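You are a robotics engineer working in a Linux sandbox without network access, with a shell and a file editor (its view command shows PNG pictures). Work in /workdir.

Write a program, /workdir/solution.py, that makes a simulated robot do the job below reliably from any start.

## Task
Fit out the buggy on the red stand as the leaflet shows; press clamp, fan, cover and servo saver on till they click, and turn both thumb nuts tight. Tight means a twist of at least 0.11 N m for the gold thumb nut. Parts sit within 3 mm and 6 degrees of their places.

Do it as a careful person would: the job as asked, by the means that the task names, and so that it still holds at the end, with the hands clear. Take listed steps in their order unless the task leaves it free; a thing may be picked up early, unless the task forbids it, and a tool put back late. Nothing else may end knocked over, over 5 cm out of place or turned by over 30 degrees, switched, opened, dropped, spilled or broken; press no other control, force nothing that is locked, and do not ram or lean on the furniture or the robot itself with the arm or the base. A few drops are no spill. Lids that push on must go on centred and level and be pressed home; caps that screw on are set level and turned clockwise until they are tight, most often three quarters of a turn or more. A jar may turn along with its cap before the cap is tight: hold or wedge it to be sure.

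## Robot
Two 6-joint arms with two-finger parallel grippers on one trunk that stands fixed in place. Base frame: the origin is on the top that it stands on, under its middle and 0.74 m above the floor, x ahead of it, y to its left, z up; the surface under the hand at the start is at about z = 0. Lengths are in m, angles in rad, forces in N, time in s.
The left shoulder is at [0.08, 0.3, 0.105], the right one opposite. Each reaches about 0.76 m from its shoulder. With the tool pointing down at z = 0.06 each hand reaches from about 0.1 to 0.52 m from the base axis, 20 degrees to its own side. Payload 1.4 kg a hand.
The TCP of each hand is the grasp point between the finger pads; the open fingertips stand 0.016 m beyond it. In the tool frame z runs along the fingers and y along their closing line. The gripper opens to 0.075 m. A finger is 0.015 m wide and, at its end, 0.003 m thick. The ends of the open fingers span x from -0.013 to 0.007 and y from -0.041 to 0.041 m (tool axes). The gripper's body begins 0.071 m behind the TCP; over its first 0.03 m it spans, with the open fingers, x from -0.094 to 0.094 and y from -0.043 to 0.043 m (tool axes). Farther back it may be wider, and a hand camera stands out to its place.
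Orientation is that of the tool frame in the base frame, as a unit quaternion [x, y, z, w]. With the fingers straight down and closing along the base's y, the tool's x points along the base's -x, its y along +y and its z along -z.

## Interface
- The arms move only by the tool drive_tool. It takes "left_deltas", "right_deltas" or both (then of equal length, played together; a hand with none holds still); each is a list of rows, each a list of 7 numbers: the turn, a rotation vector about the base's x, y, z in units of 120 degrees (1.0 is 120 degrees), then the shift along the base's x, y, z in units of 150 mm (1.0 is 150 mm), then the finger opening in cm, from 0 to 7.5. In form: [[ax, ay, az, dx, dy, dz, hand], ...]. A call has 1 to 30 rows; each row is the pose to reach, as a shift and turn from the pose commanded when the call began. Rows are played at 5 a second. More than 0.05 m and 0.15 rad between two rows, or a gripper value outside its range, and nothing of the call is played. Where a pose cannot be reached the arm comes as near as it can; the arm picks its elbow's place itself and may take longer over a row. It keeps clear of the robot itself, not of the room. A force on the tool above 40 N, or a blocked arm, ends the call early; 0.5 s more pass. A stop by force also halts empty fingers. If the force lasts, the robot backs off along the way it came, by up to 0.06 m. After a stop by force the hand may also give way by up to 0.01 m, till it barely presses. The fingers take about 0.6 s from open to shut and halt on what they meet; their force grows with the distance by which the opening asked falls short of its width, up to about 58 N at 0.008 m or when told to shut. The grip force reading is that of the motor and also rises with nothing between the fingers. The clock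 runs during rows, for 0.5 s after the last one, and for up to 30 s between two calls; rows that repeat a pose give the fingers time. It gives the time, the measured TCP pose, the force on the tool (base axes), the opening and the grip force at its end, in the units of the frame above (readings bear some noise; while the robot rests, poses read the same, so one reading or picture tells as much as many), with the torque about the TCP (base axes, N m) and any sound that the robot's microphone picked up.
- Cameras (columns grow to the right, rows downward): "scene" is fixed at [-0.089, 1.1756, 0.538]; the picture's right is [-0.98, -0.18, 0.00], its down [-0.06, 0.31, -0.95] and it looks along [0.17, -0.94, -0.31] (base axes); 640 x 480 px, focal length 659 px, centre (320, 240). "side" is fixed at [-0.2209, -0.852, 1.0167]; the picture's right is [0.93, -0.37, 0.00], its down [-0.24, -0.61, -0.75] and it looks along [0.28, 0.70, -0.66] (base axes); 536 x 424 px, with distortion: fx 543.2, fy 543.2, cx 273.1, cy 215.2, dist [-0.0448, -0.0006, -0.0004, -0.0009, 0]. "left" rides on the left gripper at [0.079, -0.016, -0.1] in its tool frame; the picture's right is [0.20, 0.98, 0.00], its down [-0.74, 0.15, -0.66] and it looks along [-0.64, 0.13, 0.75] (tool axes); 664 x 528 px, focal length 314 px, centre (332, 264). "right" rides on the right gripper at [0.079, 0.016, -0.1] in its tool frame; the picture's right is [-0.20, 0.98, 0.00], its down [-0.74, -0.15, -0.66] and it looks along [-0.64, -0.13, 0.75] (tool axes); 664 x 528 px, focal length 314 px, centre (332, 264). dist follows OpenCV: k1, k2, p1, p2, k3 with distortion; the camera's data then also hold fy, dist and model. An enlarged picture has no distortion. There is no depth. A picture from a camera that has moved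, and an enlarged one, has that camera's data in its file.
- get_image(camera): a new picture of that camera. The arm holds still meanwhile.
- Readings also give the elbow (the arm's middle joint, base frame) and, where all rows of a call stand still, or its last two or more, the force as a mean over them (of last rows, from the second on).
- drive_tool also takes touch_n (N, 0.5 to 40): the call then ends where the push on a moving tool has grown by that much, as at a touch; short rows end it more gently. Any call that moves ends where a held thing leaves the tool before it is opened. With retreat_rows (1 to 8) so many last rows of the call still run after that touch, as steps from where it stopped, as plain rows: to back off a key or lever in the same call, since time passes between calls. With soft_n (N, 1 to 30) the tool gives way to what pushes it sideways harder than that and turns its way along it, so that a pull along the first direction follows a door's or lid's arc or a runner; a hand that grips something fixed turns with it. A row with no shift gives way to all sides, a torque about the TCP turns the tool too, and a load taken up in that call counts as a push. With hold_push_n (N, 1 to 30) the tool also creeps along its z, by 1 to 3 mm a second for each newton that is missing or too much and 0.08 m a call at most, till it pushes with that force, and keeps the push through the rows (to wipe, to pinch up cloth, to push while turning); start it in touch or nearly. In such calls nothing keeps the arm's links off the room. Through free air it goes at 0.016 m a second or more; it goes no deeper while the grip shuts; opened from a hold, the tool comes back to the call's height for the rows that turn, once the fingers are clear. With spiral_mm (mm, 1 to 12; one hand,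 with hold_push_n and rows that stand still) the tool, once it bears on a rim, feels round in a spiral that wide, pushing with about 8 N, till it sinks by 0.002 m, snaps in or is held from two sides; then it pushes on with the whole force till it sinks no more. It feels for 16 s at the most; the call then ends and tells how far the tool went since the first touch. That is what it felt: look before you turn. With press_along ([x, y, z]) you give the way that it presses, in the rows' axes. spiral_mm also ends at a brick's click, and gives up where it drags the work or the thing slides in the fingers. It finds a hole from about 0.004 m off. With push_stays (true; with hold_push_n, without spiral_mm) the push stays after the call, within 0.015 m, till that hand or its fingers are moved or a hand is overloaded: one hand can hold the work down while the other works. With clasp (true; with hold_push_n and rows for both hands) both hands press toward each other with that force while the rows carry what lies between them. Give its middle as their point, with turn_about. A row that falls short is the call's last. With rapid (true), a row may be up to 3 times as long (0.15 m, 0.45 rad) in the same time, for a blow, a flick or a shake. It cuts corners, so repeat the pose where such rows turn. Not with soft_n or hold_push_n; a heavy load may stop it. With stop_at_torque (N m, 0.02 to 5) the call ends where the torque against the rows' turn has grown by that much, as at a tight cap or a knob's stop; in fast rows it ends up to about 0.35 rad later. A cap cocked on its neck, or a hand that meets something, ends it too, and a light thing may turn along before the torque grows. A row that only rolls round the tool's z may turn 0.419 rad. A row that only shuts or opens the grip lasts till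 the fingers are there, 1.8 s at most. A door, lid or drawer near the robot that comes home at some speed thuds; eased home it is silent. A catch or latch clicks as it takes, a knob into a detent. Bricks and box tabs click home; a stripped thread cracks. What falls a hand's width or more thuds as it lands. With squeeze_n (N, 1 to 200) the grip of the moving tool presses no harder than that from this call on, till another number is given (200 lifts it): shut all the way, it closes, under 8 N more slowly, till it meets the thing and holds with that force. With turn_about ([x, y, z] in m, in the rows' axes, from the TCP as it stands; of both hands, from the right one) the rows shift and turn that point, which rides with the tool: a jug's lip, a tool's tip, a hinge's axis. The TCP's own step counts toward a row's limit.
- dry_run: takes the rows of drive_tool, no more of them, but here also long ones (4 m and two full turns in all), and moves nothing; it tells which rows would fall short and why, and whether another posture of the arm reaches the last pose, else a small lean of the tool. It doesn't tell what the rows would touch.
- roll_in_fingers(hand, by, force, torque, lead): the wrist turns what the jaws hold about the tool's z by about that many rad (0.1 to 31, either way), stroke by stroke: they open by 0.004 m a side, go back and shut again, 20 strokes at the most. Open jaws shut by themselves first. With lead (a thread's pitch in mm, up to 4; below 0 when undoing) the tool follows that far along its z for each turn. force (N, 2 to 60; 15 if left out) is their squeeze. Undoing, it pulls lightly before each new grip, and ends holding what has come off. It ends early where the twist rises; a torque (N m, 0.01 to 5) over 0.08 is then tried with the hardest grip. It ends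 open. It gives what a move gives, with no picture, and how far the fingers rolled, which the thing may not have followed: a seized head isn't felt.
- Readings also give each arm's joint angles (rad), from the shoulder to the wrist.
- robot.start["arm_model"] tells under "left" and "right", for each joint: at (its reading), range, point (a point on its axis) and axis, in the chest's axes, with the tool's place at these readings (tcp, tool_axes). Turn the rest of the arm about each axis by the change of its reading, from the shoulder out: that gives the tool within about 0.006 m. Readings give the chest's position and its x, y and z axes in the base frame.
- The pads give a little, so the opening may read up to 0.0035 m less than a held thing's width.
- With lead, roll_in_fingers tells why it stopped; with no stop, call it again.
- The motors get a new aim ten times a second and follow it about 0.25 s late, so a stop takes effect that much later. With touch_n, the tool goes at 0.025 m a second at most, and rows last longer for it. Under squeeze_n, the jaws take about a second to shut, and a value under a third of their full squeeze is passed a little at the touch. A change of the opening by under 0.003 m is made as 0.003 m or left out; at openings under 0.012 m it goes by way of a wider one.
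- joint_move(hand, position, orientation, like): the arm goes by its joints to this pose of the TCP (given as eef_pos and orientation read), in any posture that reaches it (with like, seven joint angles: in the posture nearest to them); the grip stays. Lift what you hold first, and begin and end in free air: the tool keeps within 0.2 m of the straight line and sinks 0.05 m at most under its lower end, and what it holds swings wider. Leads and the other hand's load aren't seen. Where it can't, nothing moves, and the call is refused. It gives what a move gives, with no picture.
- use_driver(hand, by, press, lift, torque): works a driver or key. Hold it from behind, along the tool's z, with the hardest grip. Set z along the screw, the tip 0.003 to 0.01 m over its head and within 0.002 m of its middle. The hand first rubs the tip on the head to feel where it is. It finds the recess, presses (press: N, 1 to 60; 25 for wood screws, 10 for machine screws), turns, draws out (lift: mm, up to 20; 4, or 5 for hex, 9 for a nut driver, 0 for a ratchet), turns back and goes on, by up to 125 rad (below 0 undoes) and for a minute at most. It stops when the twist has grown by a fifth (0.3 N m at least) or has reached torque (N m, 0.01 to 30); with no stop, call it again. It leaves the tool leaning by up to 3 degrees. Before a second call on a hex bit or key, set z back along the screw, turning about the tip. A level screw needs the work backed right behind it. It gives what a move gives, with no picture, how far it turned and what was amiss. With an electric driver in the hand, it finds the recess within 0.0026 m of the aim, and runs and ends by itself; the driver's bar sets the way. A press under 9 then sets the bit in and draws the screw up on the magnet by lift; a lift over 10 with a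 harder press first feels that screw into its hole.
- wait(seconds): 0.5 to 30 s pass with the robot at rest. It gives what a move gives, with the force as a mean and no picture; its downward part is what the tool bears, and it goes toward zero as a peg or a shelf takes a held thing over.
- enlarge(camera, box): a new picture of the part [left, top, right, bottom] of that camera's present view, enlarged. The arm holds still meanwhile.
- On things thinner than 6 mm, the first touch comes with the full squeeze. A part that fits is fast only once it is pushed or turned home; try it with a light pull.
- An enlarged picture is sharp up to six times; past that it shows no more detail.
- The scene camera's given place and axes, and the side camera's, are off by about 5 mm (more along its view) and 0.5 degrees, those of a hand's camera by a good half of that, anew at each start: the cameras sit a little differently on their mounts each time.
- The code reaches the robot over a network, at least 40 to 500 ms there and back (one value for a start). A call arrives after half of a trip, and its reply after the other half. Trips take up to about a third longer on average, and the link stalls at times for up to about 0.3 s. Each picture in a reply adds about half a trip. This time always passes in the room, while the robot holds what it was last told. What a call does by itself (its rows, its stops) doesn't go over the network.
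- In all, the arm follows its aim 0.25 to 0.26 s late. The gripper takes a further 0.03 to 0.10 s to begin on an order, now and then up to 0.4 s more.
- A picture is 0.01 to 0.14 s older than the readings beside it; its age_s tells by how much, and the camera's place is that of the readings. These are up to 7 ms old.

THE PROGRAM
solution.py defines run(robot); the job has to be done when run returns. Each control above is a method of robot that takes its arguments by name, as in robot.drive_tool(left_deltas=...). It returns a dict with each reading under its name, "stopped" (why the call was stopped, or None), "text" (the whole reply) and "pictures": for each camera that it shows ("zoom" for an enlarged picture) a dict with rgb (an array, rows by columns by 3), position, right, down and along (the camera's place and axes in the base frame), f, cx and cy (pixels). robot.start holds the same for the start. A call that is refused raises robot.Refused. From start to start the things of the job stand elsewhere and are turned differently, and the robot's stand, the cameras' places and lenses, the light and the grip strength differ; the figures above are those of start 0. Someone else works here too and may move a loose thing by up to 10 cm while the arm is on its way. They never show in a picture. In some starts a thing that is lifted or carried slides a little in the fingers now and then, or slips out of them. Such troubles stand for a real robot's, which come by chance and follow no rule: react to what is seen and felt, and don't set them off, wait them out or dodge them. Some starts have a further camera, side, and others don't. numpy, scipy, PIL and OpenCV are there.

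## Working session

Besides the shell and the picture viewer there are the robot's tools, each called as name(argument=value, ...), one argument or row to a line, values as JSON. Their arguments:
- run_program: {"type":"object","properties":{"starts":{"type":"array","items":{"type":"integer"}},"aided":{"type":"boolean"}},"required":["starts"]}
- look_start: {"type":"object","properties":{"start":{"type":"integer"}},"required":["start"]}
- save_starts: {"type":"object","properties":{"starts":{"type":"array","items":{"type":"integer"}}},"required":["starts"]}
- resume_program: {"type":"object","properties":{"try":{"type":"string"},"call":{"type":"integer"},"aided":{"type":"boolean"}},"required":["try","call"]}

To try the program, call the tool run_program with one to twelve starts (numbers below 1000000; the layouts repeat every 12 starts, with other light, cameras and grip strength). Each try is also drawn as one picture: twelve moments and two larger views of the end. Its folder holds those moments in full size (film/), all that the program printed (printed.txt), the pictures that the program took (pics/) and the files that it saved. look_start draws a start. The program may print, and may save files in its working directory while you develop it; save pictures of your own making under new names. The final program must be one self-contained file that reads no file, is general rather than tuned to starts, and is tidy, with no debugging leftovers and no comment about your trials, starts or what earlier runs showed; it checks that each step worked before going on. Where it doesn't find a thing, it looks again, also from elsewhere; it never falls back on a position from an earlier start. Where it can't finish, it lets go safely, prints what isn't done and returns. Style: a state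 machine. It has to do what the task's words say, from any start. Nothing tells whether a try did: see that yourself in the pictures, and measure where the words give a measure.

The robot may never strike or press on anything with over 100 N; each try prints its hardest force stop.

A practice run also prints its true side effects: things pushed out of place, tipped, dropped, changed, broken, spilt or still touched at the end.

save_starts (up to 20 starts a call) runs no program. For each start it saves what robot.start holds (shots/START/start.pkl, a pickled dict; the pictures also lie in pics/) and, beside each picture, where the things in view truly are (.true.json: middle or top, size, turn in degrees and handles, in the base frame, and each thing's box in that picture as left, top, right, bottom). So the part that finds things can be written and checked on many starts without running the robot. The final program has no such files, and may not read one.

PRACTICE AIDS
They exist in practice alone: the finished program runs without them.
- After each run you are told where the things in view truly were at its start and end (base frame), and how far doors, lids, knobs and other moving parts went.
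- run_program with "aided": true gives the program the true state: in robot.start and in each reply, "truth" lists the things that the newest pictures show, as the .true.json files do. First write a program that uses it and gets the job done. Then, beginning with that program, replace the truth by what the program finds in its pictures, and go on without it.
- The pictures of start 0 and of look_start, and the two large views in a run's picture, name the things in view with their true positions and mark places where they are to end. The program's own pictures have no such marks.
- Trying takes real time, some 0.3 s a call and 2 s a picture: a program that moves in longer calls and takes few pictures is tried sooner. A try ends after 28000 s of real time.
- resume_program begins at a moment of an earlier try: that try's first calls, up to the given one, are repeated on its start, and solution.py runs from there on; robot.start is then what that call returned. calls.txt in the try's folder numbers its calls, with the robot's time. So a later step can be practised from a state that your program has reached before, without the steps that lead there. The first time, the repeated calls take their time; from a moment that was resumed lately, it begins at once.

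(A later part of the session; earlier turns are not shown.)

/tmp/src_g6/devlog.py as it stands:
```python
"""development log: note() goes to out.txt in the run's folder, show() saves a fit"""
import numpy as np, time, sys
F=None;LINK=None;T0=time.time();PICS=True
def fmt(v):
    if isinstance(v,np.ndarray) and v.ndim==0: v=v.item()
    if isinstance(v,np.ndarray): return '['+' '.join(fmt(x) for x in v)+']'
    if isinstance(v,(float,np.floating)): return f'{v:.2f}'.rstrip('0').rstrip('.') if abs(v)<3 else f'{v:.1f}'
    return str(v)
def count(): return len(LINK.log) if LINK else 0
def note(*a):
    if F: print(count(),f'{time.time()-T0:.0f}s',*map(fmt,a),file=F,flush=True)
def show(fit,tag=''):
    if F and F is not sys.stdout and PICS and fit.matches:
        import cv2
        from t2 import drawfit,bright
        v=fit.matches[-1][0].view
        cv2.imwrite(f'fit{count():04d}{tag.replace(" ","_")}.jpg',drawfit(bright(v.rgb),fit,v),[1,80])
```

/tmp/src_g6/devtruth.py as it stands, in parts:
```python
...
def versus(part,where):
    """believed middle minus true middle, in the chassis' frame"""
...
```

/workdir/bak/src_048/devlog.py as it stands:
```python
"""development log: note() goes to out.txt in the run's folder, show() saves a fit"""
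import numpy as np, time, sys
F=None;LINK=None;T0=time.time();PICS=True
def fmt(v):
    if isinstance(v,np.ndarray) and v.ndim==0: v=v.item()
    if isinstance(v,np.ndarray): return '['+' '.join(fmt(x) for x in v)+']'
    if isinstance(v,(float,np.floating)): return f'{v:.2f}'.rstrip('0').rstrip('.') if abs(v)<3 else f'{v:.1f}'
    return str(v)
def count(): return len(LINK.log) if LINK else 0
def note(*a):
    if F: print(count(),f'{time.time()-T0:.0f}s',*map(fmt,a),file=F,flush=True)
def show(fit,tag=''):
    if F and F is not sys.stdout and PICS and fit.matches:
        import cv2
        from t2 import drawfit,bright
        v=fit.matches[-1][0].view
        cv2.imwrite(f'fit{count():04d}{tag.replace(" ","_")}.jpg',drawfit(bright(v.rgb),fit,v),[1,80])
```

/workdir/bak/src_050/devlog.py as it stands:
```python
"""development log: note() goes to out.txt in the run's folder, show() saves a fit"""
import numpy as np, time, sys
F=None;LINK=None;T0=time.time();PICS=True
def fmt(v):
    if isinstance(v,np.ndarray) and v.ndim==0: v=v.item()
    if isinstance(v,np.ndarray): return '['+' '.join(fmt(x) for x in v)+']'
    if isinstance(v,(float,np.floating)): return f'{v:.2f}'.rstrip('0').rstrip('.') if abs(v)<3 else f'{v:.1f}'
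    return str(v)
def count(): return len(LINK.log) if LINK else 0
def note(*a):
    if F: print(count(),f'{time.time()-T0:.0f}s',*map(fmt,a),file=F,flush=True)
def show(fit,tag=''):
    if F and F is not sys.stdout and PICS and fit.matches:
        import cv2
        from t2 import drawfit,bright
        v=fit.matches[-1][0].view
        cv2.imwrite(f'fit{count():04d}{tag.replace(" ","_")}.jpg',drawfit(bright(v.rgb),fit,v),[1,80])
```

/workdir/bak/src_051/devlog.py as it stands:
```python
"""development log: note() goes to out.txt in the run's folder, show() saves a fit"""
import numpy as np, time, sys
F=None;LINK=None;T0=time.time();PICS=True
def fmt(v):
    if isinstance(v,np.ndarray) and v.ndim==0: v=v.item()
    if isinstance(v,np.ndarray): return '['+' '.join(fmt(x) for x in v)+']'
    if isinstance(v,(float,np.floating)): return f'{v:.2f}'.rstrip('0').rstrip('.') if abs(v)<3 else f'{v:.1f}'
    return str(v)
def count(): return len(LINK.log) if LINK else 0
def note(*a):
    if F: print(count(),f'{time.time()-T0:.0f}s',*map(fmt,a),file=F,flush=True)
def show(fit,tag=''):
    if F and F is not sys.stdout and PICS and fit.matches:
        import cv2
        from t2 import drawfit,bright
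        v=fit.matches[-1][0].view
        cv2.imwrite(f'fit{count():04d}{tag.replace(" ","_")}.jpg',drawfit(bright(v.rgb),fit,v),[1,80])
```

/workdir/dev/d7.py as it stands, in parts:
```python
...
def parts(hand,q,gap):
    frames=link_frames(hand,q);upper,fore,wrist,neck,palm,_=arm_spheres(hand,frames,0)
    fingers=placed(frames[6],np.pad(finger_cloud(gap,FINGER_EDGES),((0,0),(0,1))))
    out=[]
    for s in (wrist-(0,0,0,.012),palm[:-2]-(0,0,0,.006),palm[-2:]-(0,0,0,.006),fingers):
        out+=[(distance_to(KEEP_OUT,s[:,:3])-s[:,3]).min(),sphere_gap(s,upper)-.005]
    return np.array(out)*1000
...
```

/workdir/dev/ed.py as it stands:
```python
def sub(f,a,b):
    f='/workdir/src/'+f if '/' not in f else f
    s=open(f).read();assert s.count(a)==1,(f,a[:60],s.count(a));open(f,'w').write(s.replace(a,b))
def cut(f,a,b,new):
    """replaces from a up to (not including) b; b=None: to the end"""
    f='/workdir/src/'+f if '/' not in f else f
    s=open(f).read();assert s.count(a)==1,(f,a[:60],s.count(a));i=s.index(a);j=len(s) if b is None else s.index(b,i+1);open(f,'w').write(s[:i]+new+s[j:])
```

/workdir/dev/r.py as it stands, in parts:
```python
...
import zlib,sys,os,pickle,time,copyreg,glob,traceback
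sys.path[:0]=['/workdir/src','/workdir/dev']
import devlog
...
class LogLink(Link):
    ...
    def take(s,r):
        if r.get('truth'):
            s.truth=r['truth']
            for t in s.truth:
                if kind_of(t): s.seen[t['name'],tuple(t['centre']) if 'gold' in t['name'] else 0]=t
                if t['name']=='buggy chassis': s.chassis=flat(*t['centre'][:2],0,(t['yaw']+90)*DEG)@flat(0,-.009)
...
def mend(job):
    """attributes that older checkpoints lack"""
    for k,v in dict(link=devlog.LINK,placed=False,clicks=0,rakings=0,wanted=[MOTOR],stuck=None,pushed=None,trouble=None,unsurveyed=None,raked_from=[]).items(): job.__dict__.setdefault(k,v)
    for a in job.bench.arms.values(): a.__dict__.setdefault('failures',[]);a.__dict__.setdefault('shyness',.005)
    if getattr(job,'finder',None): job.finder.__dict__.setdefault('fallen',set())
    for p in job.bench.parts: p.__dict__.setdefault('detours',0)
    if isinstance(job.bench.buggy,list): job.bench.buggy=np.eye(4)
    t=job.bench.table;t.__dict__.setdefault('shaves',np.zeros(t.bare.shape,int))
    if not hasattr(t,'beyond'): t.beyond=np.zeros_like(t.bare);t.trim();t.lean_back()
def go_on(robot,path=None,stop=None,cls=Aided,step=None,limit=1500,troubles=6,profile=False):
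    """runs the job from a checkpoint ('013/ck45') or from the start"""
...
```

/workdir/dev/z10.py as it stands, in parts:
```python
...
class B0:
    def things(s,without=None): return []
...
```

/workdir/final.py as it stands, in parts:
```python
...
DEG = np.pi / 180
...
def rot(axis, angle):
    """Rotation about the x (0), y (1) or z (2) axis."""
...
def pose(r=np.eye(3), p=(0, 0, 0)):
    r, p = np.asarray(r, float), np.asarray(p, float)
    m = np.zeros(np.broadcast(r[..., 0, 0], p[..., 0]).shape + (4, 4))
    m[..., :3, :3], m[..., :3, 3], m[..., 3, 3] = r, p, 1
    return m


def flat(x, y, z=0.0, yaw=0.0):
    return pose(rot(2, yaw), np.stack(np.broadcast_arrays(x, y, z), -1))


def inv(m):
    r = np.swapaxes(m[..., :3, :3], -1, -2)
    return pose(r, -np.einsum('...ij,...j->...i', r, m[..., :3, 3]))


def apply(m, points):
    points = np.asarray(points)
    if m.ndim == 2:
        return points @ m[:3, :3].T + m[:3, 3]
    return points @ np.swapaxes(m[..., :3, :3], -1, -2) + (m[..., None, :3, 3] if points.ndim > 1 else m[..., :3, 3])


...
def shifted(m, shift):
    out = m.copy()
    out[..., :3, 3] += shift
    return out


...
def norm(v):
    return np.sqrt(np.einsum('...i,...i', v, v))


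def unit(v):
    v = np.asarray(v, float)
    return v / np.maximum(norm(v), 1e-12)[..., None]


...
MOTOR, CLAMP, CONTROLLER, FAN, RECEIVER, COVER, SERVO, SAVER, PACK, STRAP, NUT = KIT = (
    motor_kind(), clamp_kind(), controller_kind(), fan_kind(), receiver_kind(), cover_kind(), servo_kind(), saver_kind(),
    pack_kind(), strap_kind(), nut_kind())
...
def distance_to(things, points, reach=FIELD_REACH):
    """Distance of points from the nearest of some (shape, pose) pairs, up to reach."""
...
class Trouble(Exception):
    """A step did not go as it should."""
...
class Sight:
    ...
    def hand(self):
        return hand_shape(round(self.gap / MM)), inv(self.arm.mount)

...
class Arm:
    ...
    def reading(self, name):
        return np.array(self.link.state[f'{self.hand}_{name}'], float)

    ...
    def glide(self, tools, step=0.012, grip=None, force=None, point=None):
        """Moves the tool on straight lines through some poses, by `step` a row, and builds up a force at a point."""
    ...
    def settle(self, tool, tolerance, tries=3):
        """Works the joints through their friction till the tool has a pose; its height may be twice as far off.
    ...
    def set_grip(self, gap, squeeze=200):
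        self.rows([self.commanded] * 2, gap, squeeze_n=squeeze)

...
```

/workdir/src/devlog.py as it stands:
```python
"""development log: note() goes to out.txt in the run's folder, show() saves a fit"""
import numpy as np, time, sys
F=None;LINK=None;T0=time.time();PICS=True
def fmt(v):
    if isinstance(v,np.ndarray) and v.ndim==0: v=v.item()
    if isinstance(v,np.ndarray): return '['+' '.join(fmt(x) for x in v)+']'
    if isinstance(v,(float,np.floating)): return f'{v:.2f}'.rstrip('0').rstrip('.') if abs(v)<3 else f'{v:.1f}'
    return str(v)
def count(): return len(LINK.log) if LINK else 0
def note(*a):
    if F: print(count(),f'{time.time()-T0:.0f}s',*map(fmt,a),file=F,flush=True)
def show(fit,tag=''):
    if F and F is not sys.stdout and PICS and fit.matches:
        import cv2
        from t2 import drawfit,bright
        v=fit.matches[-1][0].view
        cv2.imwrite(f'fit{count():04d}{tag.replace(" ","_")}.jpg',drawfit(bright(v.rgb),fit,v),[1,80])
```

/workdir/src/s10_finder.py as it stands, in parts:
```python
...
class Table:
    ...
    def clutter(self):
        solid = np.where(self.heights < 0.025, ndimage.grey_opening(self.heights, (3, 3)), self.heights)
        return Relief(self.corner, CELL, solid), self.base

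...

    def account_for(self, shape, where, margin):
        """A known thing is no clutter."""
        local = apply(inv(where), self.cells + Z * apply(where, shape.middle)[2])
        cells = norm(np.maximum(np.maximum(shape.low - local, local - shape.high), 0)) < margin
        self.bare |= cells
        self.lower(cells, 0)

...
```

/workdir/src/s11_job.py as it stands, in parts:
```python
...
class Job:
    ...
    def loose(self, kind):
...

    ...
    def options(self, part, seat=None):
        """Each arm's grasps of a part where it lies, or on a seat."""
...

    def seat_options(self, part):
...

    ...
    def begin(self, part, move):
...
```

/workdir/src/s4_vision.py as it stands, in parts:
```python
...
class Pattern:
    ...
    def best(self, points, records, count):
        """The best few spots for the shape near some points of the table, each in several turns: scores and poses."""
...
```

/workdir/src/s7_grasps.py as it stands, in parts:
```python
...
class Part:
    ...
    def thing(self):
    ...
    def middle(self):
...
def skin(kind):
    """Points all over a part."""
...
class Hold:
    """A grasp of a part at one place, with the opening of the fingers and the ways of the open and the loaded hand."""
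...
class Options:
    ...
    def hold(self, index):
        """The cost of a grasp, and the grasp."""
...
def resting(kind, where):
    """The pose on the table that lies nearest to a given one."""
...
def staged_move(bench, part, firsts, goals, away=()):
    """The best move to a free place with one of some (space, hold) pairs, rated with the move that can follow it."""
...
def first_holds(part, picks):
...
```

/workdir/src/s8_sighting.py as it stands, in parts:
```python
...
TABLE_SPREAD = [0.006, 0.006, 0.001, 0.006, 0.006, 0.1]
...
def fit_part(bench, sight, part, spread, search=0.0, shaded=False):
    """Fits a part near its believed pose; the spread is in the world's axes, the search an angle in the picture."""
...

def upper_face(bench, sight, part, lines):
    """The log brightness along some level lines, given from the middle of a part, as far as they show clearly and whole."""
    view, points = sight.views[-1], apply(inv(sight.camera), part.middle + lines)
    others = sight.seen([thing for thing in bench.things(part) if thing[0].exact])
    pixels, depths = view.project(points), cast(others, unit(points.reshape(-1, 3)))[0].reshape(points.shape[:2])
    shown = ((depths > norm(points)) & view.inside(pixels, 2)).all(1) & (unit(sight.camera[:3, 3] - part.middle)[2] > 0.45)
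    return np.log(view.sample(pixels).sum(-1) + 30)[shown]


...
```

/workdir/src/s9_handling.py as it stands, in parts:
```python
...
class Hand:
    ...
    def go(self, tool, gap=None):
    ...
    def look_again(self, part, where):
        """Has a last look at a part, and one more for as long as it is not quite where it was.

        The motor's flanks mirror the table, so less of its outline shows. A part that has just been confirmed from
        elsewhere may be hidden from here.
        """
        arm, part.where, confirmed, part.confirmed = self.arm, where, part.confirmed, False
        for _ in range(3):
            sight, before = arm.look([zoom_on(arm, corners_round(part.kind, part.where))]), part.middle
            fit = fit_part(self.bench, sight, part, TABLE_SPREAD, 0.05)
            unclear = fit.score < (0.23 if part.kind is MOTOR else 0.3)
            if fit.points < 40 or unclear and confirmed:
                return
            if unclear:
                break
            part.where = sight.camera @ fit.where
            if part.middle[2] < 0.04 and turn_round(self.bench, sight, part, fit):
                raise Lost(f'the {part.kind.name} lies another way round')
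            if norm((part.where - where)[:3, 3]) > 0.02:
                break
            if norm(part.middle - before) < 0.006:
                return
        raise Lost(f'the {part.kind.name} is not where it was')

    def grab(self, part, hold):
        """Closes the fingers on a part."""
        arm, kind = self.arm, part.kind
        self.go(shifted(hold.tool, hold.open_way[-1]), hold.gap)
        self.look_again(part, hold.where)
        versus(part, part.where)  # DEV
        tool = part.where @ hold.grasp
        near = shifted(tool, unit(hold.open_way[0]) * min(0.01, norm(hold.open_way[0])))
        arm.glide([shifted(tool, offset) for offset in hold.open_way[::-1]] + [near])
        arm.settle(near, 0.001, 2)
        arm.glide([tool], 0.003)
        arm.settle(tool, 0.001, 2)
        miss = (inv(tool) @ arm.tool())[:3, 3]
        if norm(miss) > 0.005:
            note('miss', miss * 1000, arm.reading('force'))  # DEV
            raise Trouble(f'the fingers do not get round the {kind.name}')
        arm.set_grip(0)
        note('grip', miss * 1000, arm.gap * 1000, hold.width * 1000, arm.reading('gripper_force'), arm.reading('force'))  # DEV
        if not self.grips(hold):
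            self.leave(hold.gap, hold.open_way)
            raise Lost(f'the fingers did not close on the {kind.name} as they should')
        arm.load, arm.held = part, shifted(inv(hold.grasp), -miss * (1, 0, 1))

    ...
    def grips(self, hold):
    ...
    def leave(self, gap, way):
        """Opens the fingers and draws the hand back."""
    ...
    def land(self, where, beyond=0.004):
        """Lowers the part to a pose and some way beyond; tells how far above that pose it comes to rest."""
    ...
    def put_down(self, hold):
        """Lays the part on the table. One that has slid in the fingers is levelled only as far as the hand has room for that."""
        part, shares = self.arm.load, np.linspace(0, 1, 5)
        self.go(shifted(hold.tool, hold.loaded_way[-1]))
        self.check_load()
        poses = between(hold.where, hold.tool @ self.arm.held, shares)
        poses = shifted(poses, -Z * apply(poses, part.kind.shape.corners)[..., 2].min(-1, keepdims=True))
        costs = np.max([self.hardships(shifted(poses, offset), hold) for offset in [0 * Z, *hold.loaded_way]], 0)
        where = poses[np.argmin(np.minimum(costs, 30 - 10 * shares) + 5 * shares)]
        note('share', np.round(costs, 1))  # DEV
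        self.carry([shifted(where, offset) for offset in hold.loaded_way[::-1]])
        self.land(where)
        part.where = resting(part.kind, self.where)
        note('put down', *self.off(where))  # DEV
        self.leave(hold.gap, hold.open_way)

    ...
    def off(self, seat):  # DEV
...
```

```bash
cd /workdir/dev; cat > /tmp/e.py <<'E'
import sys; sys.path.insert(0,'/workdir/dev')
from ed import *
sub('s9_handling.py', """        self.land(where)
        part.where = resting(part.kind, self.where)
""", """        if self.land(where) > 0.0045:
            note('landed high', *self.off(where))  # DEV
            self.bench.table.bare &= ~self.bench.table.under(part.kind.shape, where, 0.015)
            raise Trouble(f'something lies under the {part.kind.name}')
        part.where = resting(part.kind, self.where)
""")
sub('s9_handling.py', "            fit = fit_part(self.bench, sight, part, TABLE_SPREAD, 0.05)\n", "            fit = fit_lying(self.bench, sight, part)\n")
sub('s10_finder.py', '''    def account_for(self, shape, where, margin):
        """A known thing is no clutter."""
        local = apply(inv(where), self.cells + Z * apply(where, shape.middle)[2])
        cells = norm(np.maximum(np.maximum(shape.low - local, local - shape.high), 0)) < margin
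''', '''    def under(self, shape, where, margin):
        """Marks the cells under a thing."""
        local = apply(inv(where), self.cells + Z * apply(where, shape.middle)[2])
        return norm(np.maximum(np.maximum(shape.low - local, local - shape.high), 0)) < margin

    def account_for(self, shape, where, margin):
        """A known thing is no clutter."""
        cells = self.under(shape, where, margin)
''')
sub('s8_sighting.py', "def upper_face(", '''def fit_lying(bench, sight, part):
    """Fits a part that is about to be taken. The strap is so long that one of its ends may have come to lie on something."""
    fits, where = [fit_part(bench, sight, part, TABLE_SPREAD, 0.05)], part.where
    if part.kind is STRAP and part.middle[2] < 0.04 and fits[0].score < 0.8:
        for slope in np.radians([-9, -4.5, 4.5, 9]):
            part.where = resting(STRAP, where) @ pose(rot(0, slope), Z * STRAP.shape.high[1] * abs(slope))
            fits.append(fit_part(bench, sight, part, [0.006, 0.006, 0.002, 0.015, 0.015, 0.1], 0.05))
    part.where = where
    return max(fits, key=lambda fit: fit.score + 0.12 * (fit is fits[0]))


def upper_face(''')
sub('/workdir/dev/r.py', "p.__dict__.setdefault('detours',0)", "p.__dict__.setdefault('detours',0);p.__dict__.setdefault('confirmed',False)")
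E
python /tmp/e.py; grep -n "CHECKPOINT choose [012]$" ../runs/050_start112/out.txt | head -5; grep -n "class Hold" -A32 ../src/s7_grasps.py; cat tum.py | head -60; grep "strap" ../runs/050_start11[2-9]/out.txt | grep "^.*part strap" | awk '{print $5}' | sort -n | awk '{a[NR]=$1} END{print a[1],a[int(NR*.05)],a[int(NR*.2)],a[int(NR*.5)]}'
```

```text
179:136 627s CHECKPOINT choose 0
190:160 663s CHECKPOINT choose 0
211:188 694s CHECKPOINT choose 1
223:209 721s CHECKPOINT choose 1
233:227 752s CHECKPOINT choose 1
259:class Hold:
260-    """A grasp of a part at one place, with the opening of the fingers and the ways of the open and the loaded hand."""
261-
262-    def __init__(self, space, kind, index, where, seated=False):
263-        self.arm, self.index, self.where, self.seated = space.arm, index, where, seated
264-        self.grasp, self.width, cost, _ = [values[index] for values in grasps(kind)]
265-        self.tool = shifted(where @ self.grasp, Z * (kind.drop + 0.0015) * seated)
266-        room_cost, play = hold_costs(space, self.tool, self.width, seated)
267-        self.gap, self.cost = min(OPEN, self.width + 2 * play), (cost + room_cost) * (1.5 if seated else 1)
268-        if np.isfinite(self.cost):
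269-            cost, self.open_way = way_out(space, self.tool, self.gap, part=(kind.shape, where))
270-            self.cost += cost
271-        if np.isfinite(self.cost):
272-            lift = Z * (kind.entry + 0.003) * seated
273-            cost, way = way_out(space, shifted(self.tool, lift), self.width, apply(inv(self.grasp), skin(kind)))
274-            self.cost, self.loaded_way = self.cost + cost, way and [lift + offset for offset in way]
275-
276-
277-def rough_costs(space, kind, places, seated=False):
278-    """The cost of each grasp (columns) at each place (rows), the ways in and out aside."""
279-    tools, widths, costs, seating_costs = grasps(kind)
280-    room_costs = hold_costs(space, shifted(places[:, None] @ tools, Z * (kind.drop + 0.0015) * seated), widths, seated)[0]
281-    return (room_costs + costs + seating_costs) * 1.5 if seated else room_costs + costs
282-
283-
284-def cheapest(rough, exact, tries=8):
285-    """Works out the choices with the least rough costs till none can be better; `exact` gives a cost and a result."""
286-    best = np.inf, None
287-    for count, index in enumerate(np.argsort(rough)[:4 * tries]):
288-        if rough[index] >= best[0] - 0.3 or count >= tries and best[1] is not None:
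289-            break
290-        best = min(best, exact(index), key=lambda choice: choice[0])
291-    return best
"""practice: parts are let fall askew on purpose, and have to be set upright again"""
from r import *
class Tumbler(Aided):
    marks=();todo=None;kinds=None;active=None;count=0
    def choose(s):
        if s.todo is None:
            s.todo=list(s.kinds or [k for k in KIT if len(k.rests)>1]);s.rnd=np.random.default_rng(start_no())
            if not s.kinds: s.rnd.shuffle(s.todo);s.todo=[NUT,COVER]+[k for k in s.todo if k not in (NUT,COVER)][:s.many]
            checkpoint(devlog.LINK,(s.__dict__,'choose'),'tumble')
        if s.active:
            s.count+=1
            if not s.loose(s.active) or s.active in s.finder.missing(): return s.search if s.rounds<4 else s.next
            p=s.loose(s.active)[-1];note('BELIEF',p.kind.name,-p.where[2,:3],p.middle*1000);versus(p,p.where)
            if s.count>6: note('RESULT stuck',p.kind.name);return s.next
            if p.where[2,2]>.9:
                s.look_for(p);note('RESULT',p.kind.name,'after',s.count,[(t['centre'],t.get('tilt')) for t in devlog.LINK.truth if kind_of(t) is p.kind]);return s.next
            move=next_move(s.bench,p,s.options(p),s.seat_options(p))[1]
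            if move is None or move[1].seated: note('RESULT no move / direct',move);return s.next
            return s.begin(p,move)
        return s.next
    def next(s):
        s.active=None;s.count=s.setbacks=s.rounds=0
        for a in s.bench.arms.values(): a.take_heart()
        if not s.todo: return None
        k=s.todo.pop(0)
        if not s.loose(k): return s.next
        b=s.bench;p=s.loose(k)[-1];s.wanted=[k];s.step=[x[0] for x in STEPS].index(k);tools=grasps(k)[0];g=table_grid(.025);g=g[openness_costs(b,g,p)<.3]
        lean=np.arccos(np.clip(-(p.where@tools)[:,2,2],-1,1))/DEG;want=42
        c=sorted([(o.costs[i]+abs(lean[i]-want)/8+s.rnd.random(),n,i,o) for n,o in enumerate(s.options(p)) for i in np.nonzero(o.costs<5)[0]],key=lambda x:x[0])
        for _,_,i,o in c[:8]:
            h=o.hold(i)[1]
            if not h or h.cost>6: continue
            a=h.arm;sp=b.planned_space(a,p);sp.gap=min(OPEN,h.width+.014);l=np.arctan2(-h.tool[2,0],-h.tool[2,2]);n=600
            to=(-np.sign(l) if abs(l)>.2 else s.rnd.choice([-1,1],n))*(s.rnd.uniform(-8,8,n)+s.rnd.uniform(62,90))*DEG
            T=pose(rot(2,s.rnd.uniform(0,6.3,n))@h.tool[:3,:3]@rot(1,l-to),g[s.rnd.integers(len(g),size=n)]+Z*s.rnd.uniform(.04,.09,(n,1)))
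            q,m=a.solve(T);ok=np.nonzero((m>.1)&(sp.all(q)>.015))[0]
            if len(ok):
                j=ok[T[ok,2,3].argmin()];s.part,s.holds,s.hand,s.active=p,(h,h),Hand(b,a),k
                s.hand.grab(p,h);s.hand.lift(h);b.travel(a,q[j]);note('SPILL',k.name,'turned',np.arccos(s.hand.where[2,2])/DEG,'from',s.hand.where[:3,3]*1000)
                a.set_grip(sp.gap);devlog.LINK.call('wait',seconds=1.5);s.holds=(types.SimpleNamespace(width=1,gap=sp.gap),h);raise Trouble('spilt')
        note('RESULT cannot spill',k.name);return s.next
def tumble(robot,path=None,kinds=None,many=4,limit=1500):
    Tumbler.kinds=kinds;Tumbler.many=many;go_on(robot,path,cls=Tumbler,limit=limit,troubles=40)
0.02 0.95 0.96 0.97
```

```bash
cd /workdir; cat > dev/prop.py <<'E'
"""practice: the strap is laid with one end on another part on purpose"""
from r import *
class Propper(Aided):
    marks=();todo=None;phase=0;hidden=None
    def choose(s):
        b=s.bench;s.wanted=[STRAP]
        if not s.loose(STRAP): return s.search
        p=s.loose(STRAP)[0]
        if s.phase==1:
            s.phase=2;note('PHASE take the propped strap')
        if s.phase==2:
            if s.hidden is not None and getattr(s,'was',None) is not None and norm(p.middle-s.was)>.06:
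                note('RESULT moved off after',s.setbacks);b.parts.append(s.hidden);s.phase=0;s.setbacks=0
            else:
                return s.begin(p,staged_move(b,p,first_holds(p,s.options(p)),s.seat_options(p),[s.was])[1])
        while s.todo:
            k=s.todo.pop(0);best=(np.inf,)
            for h in s.loose(k):
                b.parts.remove(h)
                for space,first in first_holds(p,s.options(p))[::2]:
                    for yaw in np.arange(12)*30*DEG:
                        w=flat(*h.middle[:2],0,yaw)@flat(0,s.arm_len)
                        if distance_to(b.things(p),apply(w,skin(STRAP))).min()<.008: continue
                        d=Hold(space,STRAP,first.index,w)
                        if first.cost+d.cost<best[0]: best=first.cost+d.cost,h,first,d
                b.parts.append(h)
            note('SUPPORT',k.name,best[0])
            if best[0]<9:
                s.hidden=best[1];b.parts.remove(s.hidden);s.was=best[3].where[:3,3];s.begin(p,best[2:]);s.take()
                try: s.hand.put_down(best[3]);note('RESULT not felt')
                except Trouble as t:
                    note('RESULT felt',t);p.where=resting(STRAP,s.hand.where);s.hand.leave(best[3].gap,best[3].open_way)
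                s.phase=1;return s.choose
        return None
def prop(robot,path,kinds,arm_len=.068):
    Propper.todo=list(kinds);Propper.arm_len=arm_len;go_on(robot,path,cls=Propper,limit=900,troubles=14)
E
cat > solution.py <<'E'
import sys;sys.path.insert(0,'/workdir/dev')
from prop import *
def run(robot): prop(robot,'050_start112/ck136',[FAN,RECEIVER,NUT,SAVER,CONTROLLER])
E
```

```text
(no output)
```

resume_program(
  try="050_start112",
  call=136,
  aided=true,
)

```text
start 112: the program ran to its end; ended at 719 s after 200 calls; force stops 0; side effects: none; picture: runs/052_start112/film.png
truly, at the start (base frame, m): silver buggy motor middle [0.417, -0.024, 0.018], turned -165.0 degrees; orange speed controller middle [0.138, 0.213, 0.012], turned -74.0 degrees; purple receiver middle [0.193, 0.297, 0.008], turned 110.0 degrees; red banded servo middle [0.112, 0.112, 0.021], turned 19.0 degrees; long stick pack middle [0.219, -0.136, 0.012], turned -152.0 degrees; blue battery strap middle [0.308, -0.226, 0.007], turned 2.0 degrees; red finned motor clamp middle [0.377, -0.158, 0.013], turned -132.0 degrees; black cooling fan middle [0.424, 0.037, 0.006], turned 70.0 degrees; white servo saver middle [0.342, 0.301, 0.006], turned 34.0 degrees; gold thumb nut middle [0.194, 0.167, 0.006], turned -55.0 degrees; gold thumb nut middle [0.11, -0.102, 0.006], turned 74.0 degrees; club address label middle [0.45, -0.358, 0.075], turned -90.0 degrees; label feeder middle [0.476, -0.358, 0.038], turned -90.0 degrees; front right buggy wheel middle [0.357, 0.175, 0.062], turned to -0.0 degrees (shut 0.0, open 360.0); boxed shocks middle [0.292, -0.32, 0.011], turned -90.0 degrees; boxed bearings middle [0.342, -0.398, 0.012], turned -90.0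 degrees
truly, at the end (base frame, m): silver buggy motor middle [0.417, -0.024, 0.018], turned -165.0 degrees; orange speed controller middle [0.128, 0.199, 0.012], turned -73.0 degrees; purple receiver middle [0.193, 0.297, 0.008], turned 110.0 degrees; red banded servo middle [0.112, 0.112, 0.021], turned 19.0 degrees; long stick pack middle [0.219, -0.136, 0.012], turned -152.0 degrees; blue battery strap middle [0.02, 0.137, 0.007], turned 130.0 degrees; red finned motor clamp middle [0.377, -0.158, 0.013], turned -132.0 degrees; black cooling fan middle [0.424, 0.037, 0.006], turned 70.0 degrees; clear receiver cover middle [0.295, 0.213, 0.01], turned -12.0 degrees; white servo saver middle [0.342, 0.298, 0.006], turned 36.0 degrees; gold thumb nut middle [0.194, 0.167, 0.006], turned -55.0 degrees; gold thumb nut middle [0.111, -0.103, 0.006], turned 74.0 degrees; front left buggy wheel middle [0.183, 0.175, 0.062], turned to -0.0 degrees (shut 0.0, open 360.0); buggy chassis middle [0.27, 0.054, 0.076], turned -90.0 degrees; rear left buggy wheel middle [0.183, -0.085, 0.062], turned to -0.0 degrees (shut 0.0, open 360.0); front right buggy wheel middle [0.357, 0.175, 0.062], turned to -0.0 degrees (shut 0.0, open 360.0)
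truly, parts that move: front right buggy wheel turns from 0 (shut) to 360 (open) degrees: -0 at the start, -0 to -0 on the way, -0 at the end; front left buggy wheel turns from 0 (shut) to 360 (open) degrees: -0 at the start, -0 to -0 on the way, -0 at the end; brown spares carton left bottom flap turns from 90 (shut) to 0 (open) degrees: 0 at the start, 0 to 0 on the way, 0 at the end; rear right buggy wheel turns from 0 (shut) to 360 (open) degrees: -0 at the start, -0 to -0 on the way, -0 at the end; rear left buggy wheel turns from 0 (shut) to 360 (open) degrees: -0 at the start, -0 to -0 on the way, -0 at the end; brown spares carton left wall turns from 90 (shut) to 0 (open) degrees: 2 at the start, 2 to 2 on the way, 2 at the end; brown spares carton left top flap turns from 90 (shut) to 0 (open) degrees: 0 at the start, 0 to 0 on the way, 0 at the end
  422 s: setback, as the fingers did not close on the strap as they should
  446 s: setback, as the fingers did not close on the strap as they should
  470 s: setback, as the fingers did not close on the strap as they should
  564 s: setback, as the fingers did not close on the strap as they should
  592 s: setback, as the fingers did not close on the strap as they should
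```

```bash
cd /workdir; grep -v "cand\|buggy" runs/052_start112/out.txt | cut -c1-135 | awk '!/part strap/ || 1' | head -130
```

```text
136 2s SUPPORT fan inf
136 3s SUPPORT receiver inf
136 3s SUPPORT thumb nut 0
136 3s MOVE strap right 0 0 > 0 0 [-158.3 -79.1 0] 0 tip [0 0 6.0] w 11.5
139 7s part strap 0.97 607 [-0.13 -0.71 -0.42] [0.02 -0 -0.09]
139 7s    truth strap at [38.0 -271.0 7.0] yaw 92.0 tilt 0 | error [1.11 -0.08 -0.42] 0.04
144 10s grip [-0.38 -0.19 -0.77] 10.9 11.5 52.6 [-0.1 -0.3 2.3]
145 10s lifted 10.9 [-1.4 -0.2 -0.5] [-0.06 0.32 -0.02]
146 11s lifted 10.9 [-1 0.3 -1.4] [0.96 -0.58 -1.18]
147 11s load strap 0.97 434 [-0.6 0.03 -0.01] [0.22 -0.41 0.05]
149 16s load strap 0.98 434 [0.07 0.03 -0.09] [0.08 -0.08 0]
149 16s share [0 0 0 0 0]
157 22s landed high [-0.28 -0.27 4.8 0.22 -0 -0.02] [1.2 1.5 13.0]
157 22s RESULT felt something lies under the strap
160 24s PHASE take the propped strap
160 27s MOVE strap right 0 0 > 0 0 [0 -260.0 0] 0 tip [0 0 6.0] w 11.5
162 29s part strap 0.87 602 [-0.43 -1.92 0.61] [-0.1 -0.01 0.14]
162 29s    truth strap at [-160.0 -81.0 14.0] yaw -180.0 tilt 5 | error [1.02 -0.35 -6.4] 0.12
165 30s grip [-0.4 -0.59 0.04] 18.9 11.5 52.9 [1.1 -0.8 2.4]
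168 32s TROUBLE the fingers did not close on the strap as they should
172 38s part strap 0.95 507 [-0.16 -0.54 0.82] [-0.02 -0.02 1.41]
172 38s identified 0.92 strap
172 41s MOVE strap right 0.35 0 > 0 0 [0 -260.0 0] 0 tip [0 0 6.0] w 11.5
174 44s part strap 0.85 428 [-1.97 0.77 1.02] [-0.16 -0.07 -1.86]
174 44s    truth strap at [-159.0 -81.0 14.0] yaw -180.0 tilt 5 | error [0.87 -1.51 -6.0] -0.04
179 47s grip [0.48 0.23 -0.37] 18.9 11.5 52.8 [1 -0.6 1.2]
182 49s TROUBLE the fingers did not close on the strap as they should
186 55s part strap 0.92 446 [1.44 -1.07 0.04] [-0.24 -0.03 1.16]
186 56s identified 0.87 strap
186 59s MOVE strap right 0.63 0 > 0 0 [0 -260.0 0] 0 tip [0 0 6.0] w 11.5
188 63s part strap 0.85 414 [-3.4 1.04 1.19] [-0.07 -0.06 -1.92]
188 63s    truth strap at [-159.0 -81.0 14.0] yaw -180.0 tilt 5 | error [1.11 -3.9 -5.8] -0.07
191 66s grip [0.8 -0.48 -0.33] 18.9 11.5 53.0 [-0.6 0.5 2.6]
194 67s TROUBLE the fingers did not close on the strap as they should
198 75s part strap 0.91 440 [0.48 1.62 0.23] [-0.13 0.02 0.3]
198 75s part strap 0.92 438 [1.84 -7.5 0.42] [-0.17 0.05 1.94]
198 76s part strap 0.91 441 [2.4 2.77 -0.09] [-0.07 0.04 2]
198 76s identified 0.82 strap
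198 79s MOVE strap left 0.18 12.0 > 0.18 12.0 [-250.0 90.0 0] 0 tip [0 0 7.1] w 11.5
201 85s part strap 0.88 437 [-2.35 -7.4 2.71] [-0.25 -0.03 -1.2]
202 86s part strap 0.92 444 [0.05 -6.4 0.81] [-0.19 -0.01 0]
203 88s part strap 0.91 454 [-0.04 0.39 0.32] [-0.09 -0.02 -0.02]
203 88s    truth strap at [-159.0 -81.0 14.0] yaw -180.0 tilt 5 | error [1.58 -14.3 -3.2] 0.53
206 90s grip [0.03 0.59 -1.44] 11.2 11.5 52.9 [-0.6 2.2 1.8]
207 91s lifted 11.2 [-0.4 0.1 -0.2] [-0.28 1.88 -2.61]
208 92s lifted 10.9 [2 -0.1 -0.8] [-1.23 1.56 -2.33]
209 92s load strap 0.95 337 [-0.68 0.74 -1.38] [-0.52 -0.77 -0.28]
211 97s load strap 0.93 336 [0.83 0.01 -0.25] [-0.05 -0.51 -0.06]
211 97s share [0.1 0.1 0.2 0.2 0.2]
215 100s put down [-0.85 -0.82 -1.15 0.23 0.17 -0.15] [-0.7 -0.5 3.6]
218 102s RESULT moved off after 3
218 103s SUPPORT servo saver 0
218 103s MOVE strap left 0 0 > 0 0 [71.2 323.7 0] 0 tip [0 0 6.0] w 11.5
220 104s part strap 0.96 499 [-9.0 10.4 -0.57] [-0.02 -0.06 -0.68]
221 105s part strap 0.94 502 [0.02 -0.13 -0.17] [0 -0.02 -0.03]
221 105s    truth strap at [-261.0 101.0 7.0] yaw -141.0 tilt 0 | error [1.15 -1.63 -0.74] 0.14
225 108s grip [0.07 0.54 0.04] 10.9 11.5 53.0 [0.3 -0.3 3.8]
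226 108s lifted 10.9 [-0.7 0 -1.5] [0.42 0.01 -0.15]
227 109s lifted 10.9 [0.1 0.4 -1.5] [0.08 1.09 -0.01]
228 109s load strap 0.98 356 [-0.37 0.06 0.38] [-0.31 -0.46 0.21]
231 115s load strap 0.98 359 [-0.52 0.04 0.53] [-0.18 0.02 0.02]
231 115s share [0 0 0 0 0]
239 120s put down [1.32 -0.68 0.6 -0.28 -0.61 -0.1] [-0.1 1.3 6.8]
242 122s RESULT not felt
242 122s PHASE take the propped strap
242 124s MOVE strap left 0 0 > 0 0 [-250.0 90.0 0] 0 tip [0 0 6.0] w 11.5
244 127s part strap 0.81 533 [-1.15 -16.5 -0.13] [-0.18 -0.05 -0.57]
245 128s part strap 0.81 535 [0.39 0.27 -0.14] [-0.11 -0.03 0.01]
245 129s    truth strap at [73.0 322.0 9.0] yaw 0 tilt 10 | error [-1.27 -15.1 -2.27] -0.66
249 130s grip [-0.87 -0.21 -0.29] 18.5 11.5 53.1 [1.6 1 -0.2]
252 131s TROUBLE the fingers did not close on the strap as they should
256 135s part strap 0.85 423 [1.89 -1.53 0] [-0.09 -0.04 -2.9]
256 136s part strap 0.84 423 [-1.55 33.2 -0.03] [-0.12 -0.14 0.74]
256 137s part strap 0.85 405 [0.24 16.8 -0] [-0.12 -0.08 4.9]
256 137s identified 0.74 strap
256 140s MOVE strap left 0 0 > 0 0 [-250.0 90.0 0] 0 tip [0 0 6.0] w 11.5
258 145s part strap 0.83 399 [0.8 -4.3 -0.69] [-0.17 0.04 -2.8]
258 145s    truth strap at [73.0 322.0 9.0] yaw 0 tilt 10 | error [-0.34 -2.54 -2.69] 1.57
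264 149s grip [-0.61 0.1 0.88] 18.5 11.5 52.8 [-0.5 0 0.3]
267 151s TROUBLE the fingers did not close on the strap as they should
271 154s part strap 0.89 446 [0.16 0.09 0.48] [-0.14 0 0.04]
271 155s part strap 0.89 447 [-1.22 36.8 0.42] [-0.16 -0.03 3.3]
271 155s identified 0.76 strap
271 157s MOVE strap left 0.29 0 > 0 0 [-250.0 90.0 0] 0 tip [0 0 6.0] w 11.5
273 163s part strap 0.78 406 [-1.81 -10.7 0.46] [-0.12 -0.03 -6.9]
273 164s part strap 0.89 420 [-0.91 -12.1 -9.0] [0.84 -0.33 -5.0]
273 165s part strap 0.89 411 [-0.96 -6.4 -2.68] [-0.84 -0.48 -5.6]
273 166s part strap 0.71 416 [-0.81 -21.2 -1.56] [-0.61 0.05 -7.8]
273 167s part strap 0.67 393 [-0.03 -31.4 -4.6] [-0.18 0.21 -9.0]
274 171s part strap 0.79 405 [0.11 -0.37 0.38] [-0.06 -0.01 0.03]
274 172s part strap 0.89 410 [0.82 8.1 -9.8] [1.33 -0.19 1.72]
274 173s part strap 0.87 416 [0.89 -5.3 -2.09] [-0.93 -0.31 1.32]
274 174s part strap 0.71 316 [0.09 -74.2 -4.8] [-0.44 -0.01 -0.31]
274 175s part strap 0.67 395 [2.24 -22.7 -2.51] [-0.18 0.18 -2.08]
274 175s    truth strap at [74.0 322.0 9.0] yaw 1 tilt 10 | error [-0.5 -16.4 -1.16] -1.57
277 178s grip [-0.75 -0.25 -0.16] 10.9 11.5 53.7 [0.1 1.2 1]
278 179s lifted 10.9 [-0.2 0.6 -1.3] [0.07 -0.16 -0.7]
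279 180s lifted 10.9 [0.2 -0.2 -1.5] [-0.72 0.29 -0.69]
280 180s load strap 0.78 364 [0.84 0.09 -1.04] [-0.06 7.4 1.24]
282 189s load strap 0.83 368 [0.01 -0.02 -0.35] [-0.1 1.77 -0.63]
282 189s share [0.1 0.1 0 0 0]
287 194s put down [0.63 -3.1 -1.63 -0.55 -0.37 -0] [0.5 0.4 3.0]
290 196s RESULT moved off after 2
290 197s SUPPORT speed controller 0.25
290 197s MOVE strap left 0.04 6.0 > 0.2 6.0 [-71.9 201.8 0] 0 tip [0 0 6.6] w 11.5
292 199s part strap 0.98 620 [10.5 -11.3 -0.68] [-0 -0.08 0.44]
293 201s part strap 0.97 670 [0.11 -0.17 -0.15] [0.01 -0.05 -0.01]
293 201s    truth strap at [-240.0 76.0 7.0] yaw -140.0 tilt 0 | error [1.23 -0.5 -0.83] 0.43
298 205s grip [-0 0.72 -1.12] 10.9 11.5 53.1 [-1.2 -0.9 -0.4]
299 205s lifted 10.9 [-0.2 0.6 -1.2] [0.21 0.8 -2.29]
300 206s lifted 10.9 [-1.2 0.1 -1.1] [0.01 1.18 -1.17]
301 207s load strap 0.98 362 [-1 -0.1 0.34] [-0.01 -0.11 0.05]
303 216s load strap 0.95 354 [-0.31 0.06 0.44] [0.06 -0.06 0.11]
303 216s share [0 0 0 0 0]
312 224s landed high [3.7 -0.61 9.5 0.07 -0.27 -0.03] [2.7 2.5 20.9]
312 224s RESULT felt something lies under the strap
315 225s PHASE take the propped strap
315 228s MOVE strap left 0.28 6.0 > 0.04 6.0 [-250.0 90.0 0] 0 tip [0 0 6.6] w 11.5
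317 231s part strap 0.74 531 [-4.7 -0.63 0.46] [-0.01 -0.02 -0.02]
317 231s part strap 0.97 546 [-2.44 -0.11 -2.14] [0.07 -0.42 0.47]
317 232s part strap 0.95 528 [-4.9 -1.23 3.0] [-0.66 0.94 0.08]
317 234s part strap 0.74 513 [-12.9 -5.7 -1.1] [-0.49 0.48 -0.33]
317 235s part strap 0.64 436 [-20.7 -9.8 -4.4] [-0.3 0.22 -2.73]
318 237s part strap 0.97 543 [-0.03 0.06 -0.34] [0.02 -0.05 0]
318 237s    truth strap at [-70.0 201.0 20.0] yaw -60.0 tilt 8 | error [0.22 0.68 -1.57] 0.45
321 239s grip [0.42 -0.04 -0.12] 10.9 11.5 52.8 [0 -1.1 1.6]
322 240s lifted 10.9 [-0.3 0.1 -1.2] [-1.38 0.1 -0.17]
323 240s lifted 10.9 [-1.1 -0.8 -0.5] [-0.68 -0.8 -1.59]
324 241s lifted 10.9 [0.3 -0.3 -1.2] [-0.12 0.94 -0.76]
325 241s lifted 10.9 [-0.8 0.3 -1.3] [-0.14 -0.55 -0.26]
```

```bash
cd /workdir/dev; cat > /tmp/e.py <<'E'
import sys; sys.path.insert(0,'/workdir/dev')
from ed import *
sub('s9_handling.py', "> 0.0045:\n            note('landed", "> 0.004:\n            note('landed")
sub('s8_sighting.py', "fits[0].score < 0.8:\n        for slope", "fits[0].score < 0.9:\n        for slope")
sub('s8_sighting.py', "fit.score + 0.12 * (fit is fits[0])", "fit.score + 0.07 * (fit is fits[0])")
cut('s9_handling.py', "    def grab(self, part, hold):", "        if not self.grips(hold):", '''    def pinch(self, tool, kind):
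        """Closes the fingers at a pose; gives how far they are off it."""
        arm = self.arm
        arm.glide([tool], 0.003)
        arm.settle(tool, 0.001, 2)
        miss = (inv(tool) @ arm.tool())[:3, 3]
        if norm(miss) > 0.005:
            note('miss', miss * 1000, arm.reading('force'))  # DEV
            raise Trouble(f'the fingers do not get round the {kind.name}')
        arm.set_grip(0)
        note('grip', miss * 1000, arm.gap * 1000, arm.reading('gripper_force'), arm.reading('force'))  # DEV
        return miss

    def grab(self, part, hold):
        """Takes hold of a part. Where the fingers catch the strap's plate instead of its rib, it lies higher than it seemed."""
        arm, kind = self.arm, part.kind
        self.go(shifted(hold.tool, hold.open_way[-1]), hold.gap)
        self.look_again(part, hold.where)
        versus(part, part.where)  # DEV
        tool = part.where @ hold.grasp
        near = shifted(tool, unit(hold.open_way[0]) * min(0.01, norm(hold.open_way[0])))
        arm.glide([shifted(tool, offset) for offset in hold.open_way[::-1]] + [near])
        arm.settle(near, 0.001, 2)
        miss = self.pinch(tool, kind)
        for rise in (0.005, 0.01):
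            if kind is STRAP and arm.gap > 0.017:
                arm.set_grip(hold.gap)
                miss = self.pinch(shifted(tool, Z * rise), kind)
''')
E
python /tmp/e.py; sed -n 215,400p ../src/s9_handling.py | grep -v "^$" | sed -n '22,$p'
```

```text
        self.check_hold(hold, wary)
        self.carry([shifted(hold.where, offset) for offset in hold.loaded_way[:0:-1] + [Z * (kind.entry + 0.007)]])
        seat = self.sight_seat(hold)
        self.hover(shifted(seat, Z * (kind.entry + 0.004)), 0.001)
        return seat
    def seat(self, hold, wary):
        """Puts the part in its place and presses it on if it has to click; the fingers stay on it."""
        kind = self.arm.load.kind
        way_in = {MOTOR: self.lay_in, CLAMP: self.clip_on, SAVER: self.slip_on, STRAP: self.slip_on, NUT: self.slip_on}
        seat = self.approach(hold, wary)
        for _ in range(3):
            clicks = self.arm.link.clicks
            with contextlib.suppress(Stopped):
                if way_in.get(kind, self.slide_in)(seat) and (kind.button is None or self.press(clicks)):
                    return
            if self.arm.link.clicks > clicks and kind.button is not None or not self.comes_off():
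                return
            self.carry([shifted(self.where, Z * 0.003), shifted(seat, Z * (kind.entry + 0.007))], 0.004)
            seat = self.sight_seat(hold)
        raise Trouble(f'the {kind.name} does not go into its place')
    def lay_in(self, seat):
        """Lowers the motor behind its front plate, and then along that plate past the stop at its rear, rear end first."""
        ahead, seat = seat[:3, 0], seat @ pose(turn(-Y * DEG))
        self.hover(shifted(seat, Z * (MOTOR.entry + 0.003) - ahead * 0.0025), 0.001)
        self.carry([shifted(seat, Z * 0.014 - ahead * 0.0025)], 0.002)
        note('behind', *self.off(seat))  # DEV
        for height, down in ((0.014, 0), (MOTOR.drop, 1)):
            self.carry([shifted(seat, Z * height + ahead * 0.0015)], 0.0012, ahead * 1.4 - Z * down)
            note('along', *self.off(seat))  # DEV
        self.carry([shifted(seat, Z * MOTOR.drop + ahead * 0.0007)], 0.0012)
        note('laid', *self.off(seat))  # DEV
        return (self.where - seat)[2, 3] < MOTOR.drop + 0.0026
    def clip_on(self, seat):
        height = self.land(shifted(seat, Z * CLAMP.rim), 0.006)
        note('laid', *self.off(seat))  # DEV
        return height < 0.006
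    def slip_on(self, seat):
        """Taps the part on its studs, each time where its holes are the most likely to meet them, till it sinks.
        The first tap is meant to miss. It tells how high the studs are, and so how far the camera was out along its view.
        Where the part sinks only a little, it is on the edge of a hole, and the next taps stay close by.
        """
        kind, tool = self.arm.load.kind, self.arm.tool()
        guesses = self.bench.random.standard_t(5, (700, 3)) * (0.0013, 0.0013, 0.004 * (kind is STRAP))
        chances, bias = np.ones(len(guesses)), np.zeros(3)
        def nearness(aim):
            return np.exp(-(norm((guesses - aim) * (1, 1, 0.08 * (kind is STRAP))) / 0.0011) ** 2)
        view, neighbours = (tool @ self.arm.mount - seat)[:3, 3], nearness(guesses[:, None])
        rise = self.tap(seat, np.r_[unit(inv(seat)[:2, :3] @ tool[:3, 1]) * 0.0038, 0])[1]
        seat = shifted(seat, np.clip(rise, -0.0035, 0.0035) * np.r_[0.6 * view[:2] / view[2], 1])
        for _ in range(18):
            aim = guesses[(neighbours @ chances).argmax()] - bias
            tried, rise = self.tap(seat, aim)
            if rise > -0.0009:
                seat = shifted(seat, Z * 0.5 * rise)
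                chances *= 1 - 0.75 * nearness(tried)
            elif self.sink(seat, max(kind.rim - 0.005, 0)) < 0.7 * kind.rim:
                return kind is not STRAP or self.sink(seat, 0) < 0.003
            else:
                chances *= 0.2 + nearness(tried) ** 0.4 * (1 - 0.7 * nearness(tried) ** 3)
            bias += 0.35 * (tried - aim - bias)
        return False
    def tap(self, seat, aim):
        """Sets the part on its studs at an (x, y, yaw); gives the one at which it rests, and how far above their tops."""
        rim = self.arm.load.kind.rim
        top = seat @ flat(*aim[:2], rim, aim[2])
        above = shifted(top, Z * 0.003)
        self.carry([shifted(self.where, Z * max(0, (above - self.where)[2, 3])), above, top], 0.0015)
        note('tap', aim * 1000)  # DEV
        height = self.sink(seat, rim - 0.001)
        here = inv(seat) @ self.where
        return np.r_[here[:2, 3], yaw_of(here)], height - rim
    def sink(self, seat, height):
        """Pushes the part straight down toward a height over its seat; gives the height that it gets to."""
        here = inv(seat) @ self.where
        self.carry([seat @ flat(*here[:2, 3], height, yaw_of(here))] * 2, 0.002, -Z * 3.5)
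        note('   sink', height * 1000, *self.off(seat))  # DEV
        return (self.where - seat)[2, 3]
    def off(self, seat):  # DEV
        return np.r_[(self.where - seat)[:3, 3] * 1000, turn_of((self.where @ inv(seat))[:3, :3]) / DEG], self.arm.reading('force')  # DEV
    def slide_in(self, seat):
        """Sets the part on the rim of its tray, dips one corner into it, slides that home and brings the rest down."""
        kind = self.arm.load.kind
        way = np.r_[np.sign(inv(seat)[:2, :3] @ self.arm.tool()[:3, 0] + 0.01 * np.array([1, -1])) * (kind.corner != 0), 0]
        low = np.r_[kind.corner, 0] * way
        onward, push = seat[:3, :3] @ way, 1.8 + 0.4 * kind.weight
        start = shifted(seat, Z * kind.rim - onward * (0.0024 + 0.0002 * kind.weight))
        rim = self.land(start)
        note('rim', *self.off(seat))  # DEV
        angles = 0.0015 / np.clip(np.abs(kind.corner), 0.0143, 0.0344) * np.sign(low[:2])
        dip = pose(turn([-angles[1], angles[0], 0]))
        self.carry([shifted(start, Z * rim) @ dip], 0.003, -Z * 3, low)
        note('dip', *self.off(seat))  # DEV
        home = shifted(seat, onward * 0.0007 + Z * rim)
        self.carry([shifted(home, Z * kind.rim) @ dip], 0.001, onward * push - Z * 2, low)
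        note('slid', *self.off(seat))  # DEV
        self.carry([shifted(home, Z * (kind.rim - 0.002)), home], 0.002, onward * push - Z * 4)
        note('level', *self.off(seat))  # DEV
        self.carry([shifted(seat, Z * rim)], 0.001, -Z * 4)
        note('down', *self.off(seat))  # DEV
        return kind.button is not None or (self.where - seat)[2, 3] - rim < 0.4 * kind.rim
    def press(self, clicks):
        """Pushes the part straight down, harder and harder; tells whether it has clicked."""
        where, button, link = self.where, self.arm.load.kind.button, self.arm.link
        for force in range(9, 50, 6):
            if link.clicks > clicks or self.arm.reading('force')[2] > 28:
                break
            self.carry([where] * 2, 0.001, -Z * force, button * (1, 1, 0))
            note('press', force, *self.off(where))  # DEV
        self.carry([where] * 2, 0.001)
        return link.clicks > clicks
    def comes_off(self):
        """Tries the part with a pull that is too light to lift the buggy."""
        where = self.where
        self.carry([shifted(where, Z * 0.007)], 0.002)
        note('pull', *self.off(where))  # DEV
        if (self.where - where)[2, 3] > 0.0025:
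            return True
        self.carry([where], 0.002)
        return False
    # Tightening
    def tighten(self, arc):
        """Turns a nut stroke by stroke, till the twist has ended two strokes on end."""
        arm, stops = self.arm, 0
        self.go(shifted(arc[0], Z * 0.035), NUT_GAP)
        world = fit_buggy(self.bench, arm.look([None, FAR_HALF]))
        arc = arc if world is None else world @ arc
        arm.glide([arc[0]], 0.008)
        for stroke in range(450 // len(arc)):
            arm.settle(arc[0], 0.001, 2)
            starting = stroke * len(arc) < 50
            arm.set_grip(0, 12 if starting else NUT_SQUEEZE)
            if abs(arm.gap - 0.019) > 0.003:
                raise Lost('the thumb nut is not on its stud')
            stops = stops + 1 if self.meets_twist(arc, 2 * starting) else 0
            reached = apart(arc, arm.tool())[1].argmin()
            note('stroke', stroke, stops, reached, arm.reading('wrist_torque'), nut_truth(arc))  # DEV
            arm.set_grip(NUT_GAP)
            if stops == 2:
                break
            arm.follow(arm.solve(arc[reached::-1])[0])
        arm.glide([shifted(arm.tool(), Z * 0.04)], 0.008)
        return stops == 2
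    def meets_twist(self, arc, push):
        way = self.arm.solve(arc[1:])[0]
        try:
            self.arm.follow(way, push=self.arm.bearing(way[len(way) // 2], -Z * push), stop_at_torque=NUT_TWIST)
        except Stopped as stop:
            if 'torque' not in str(stop):
```

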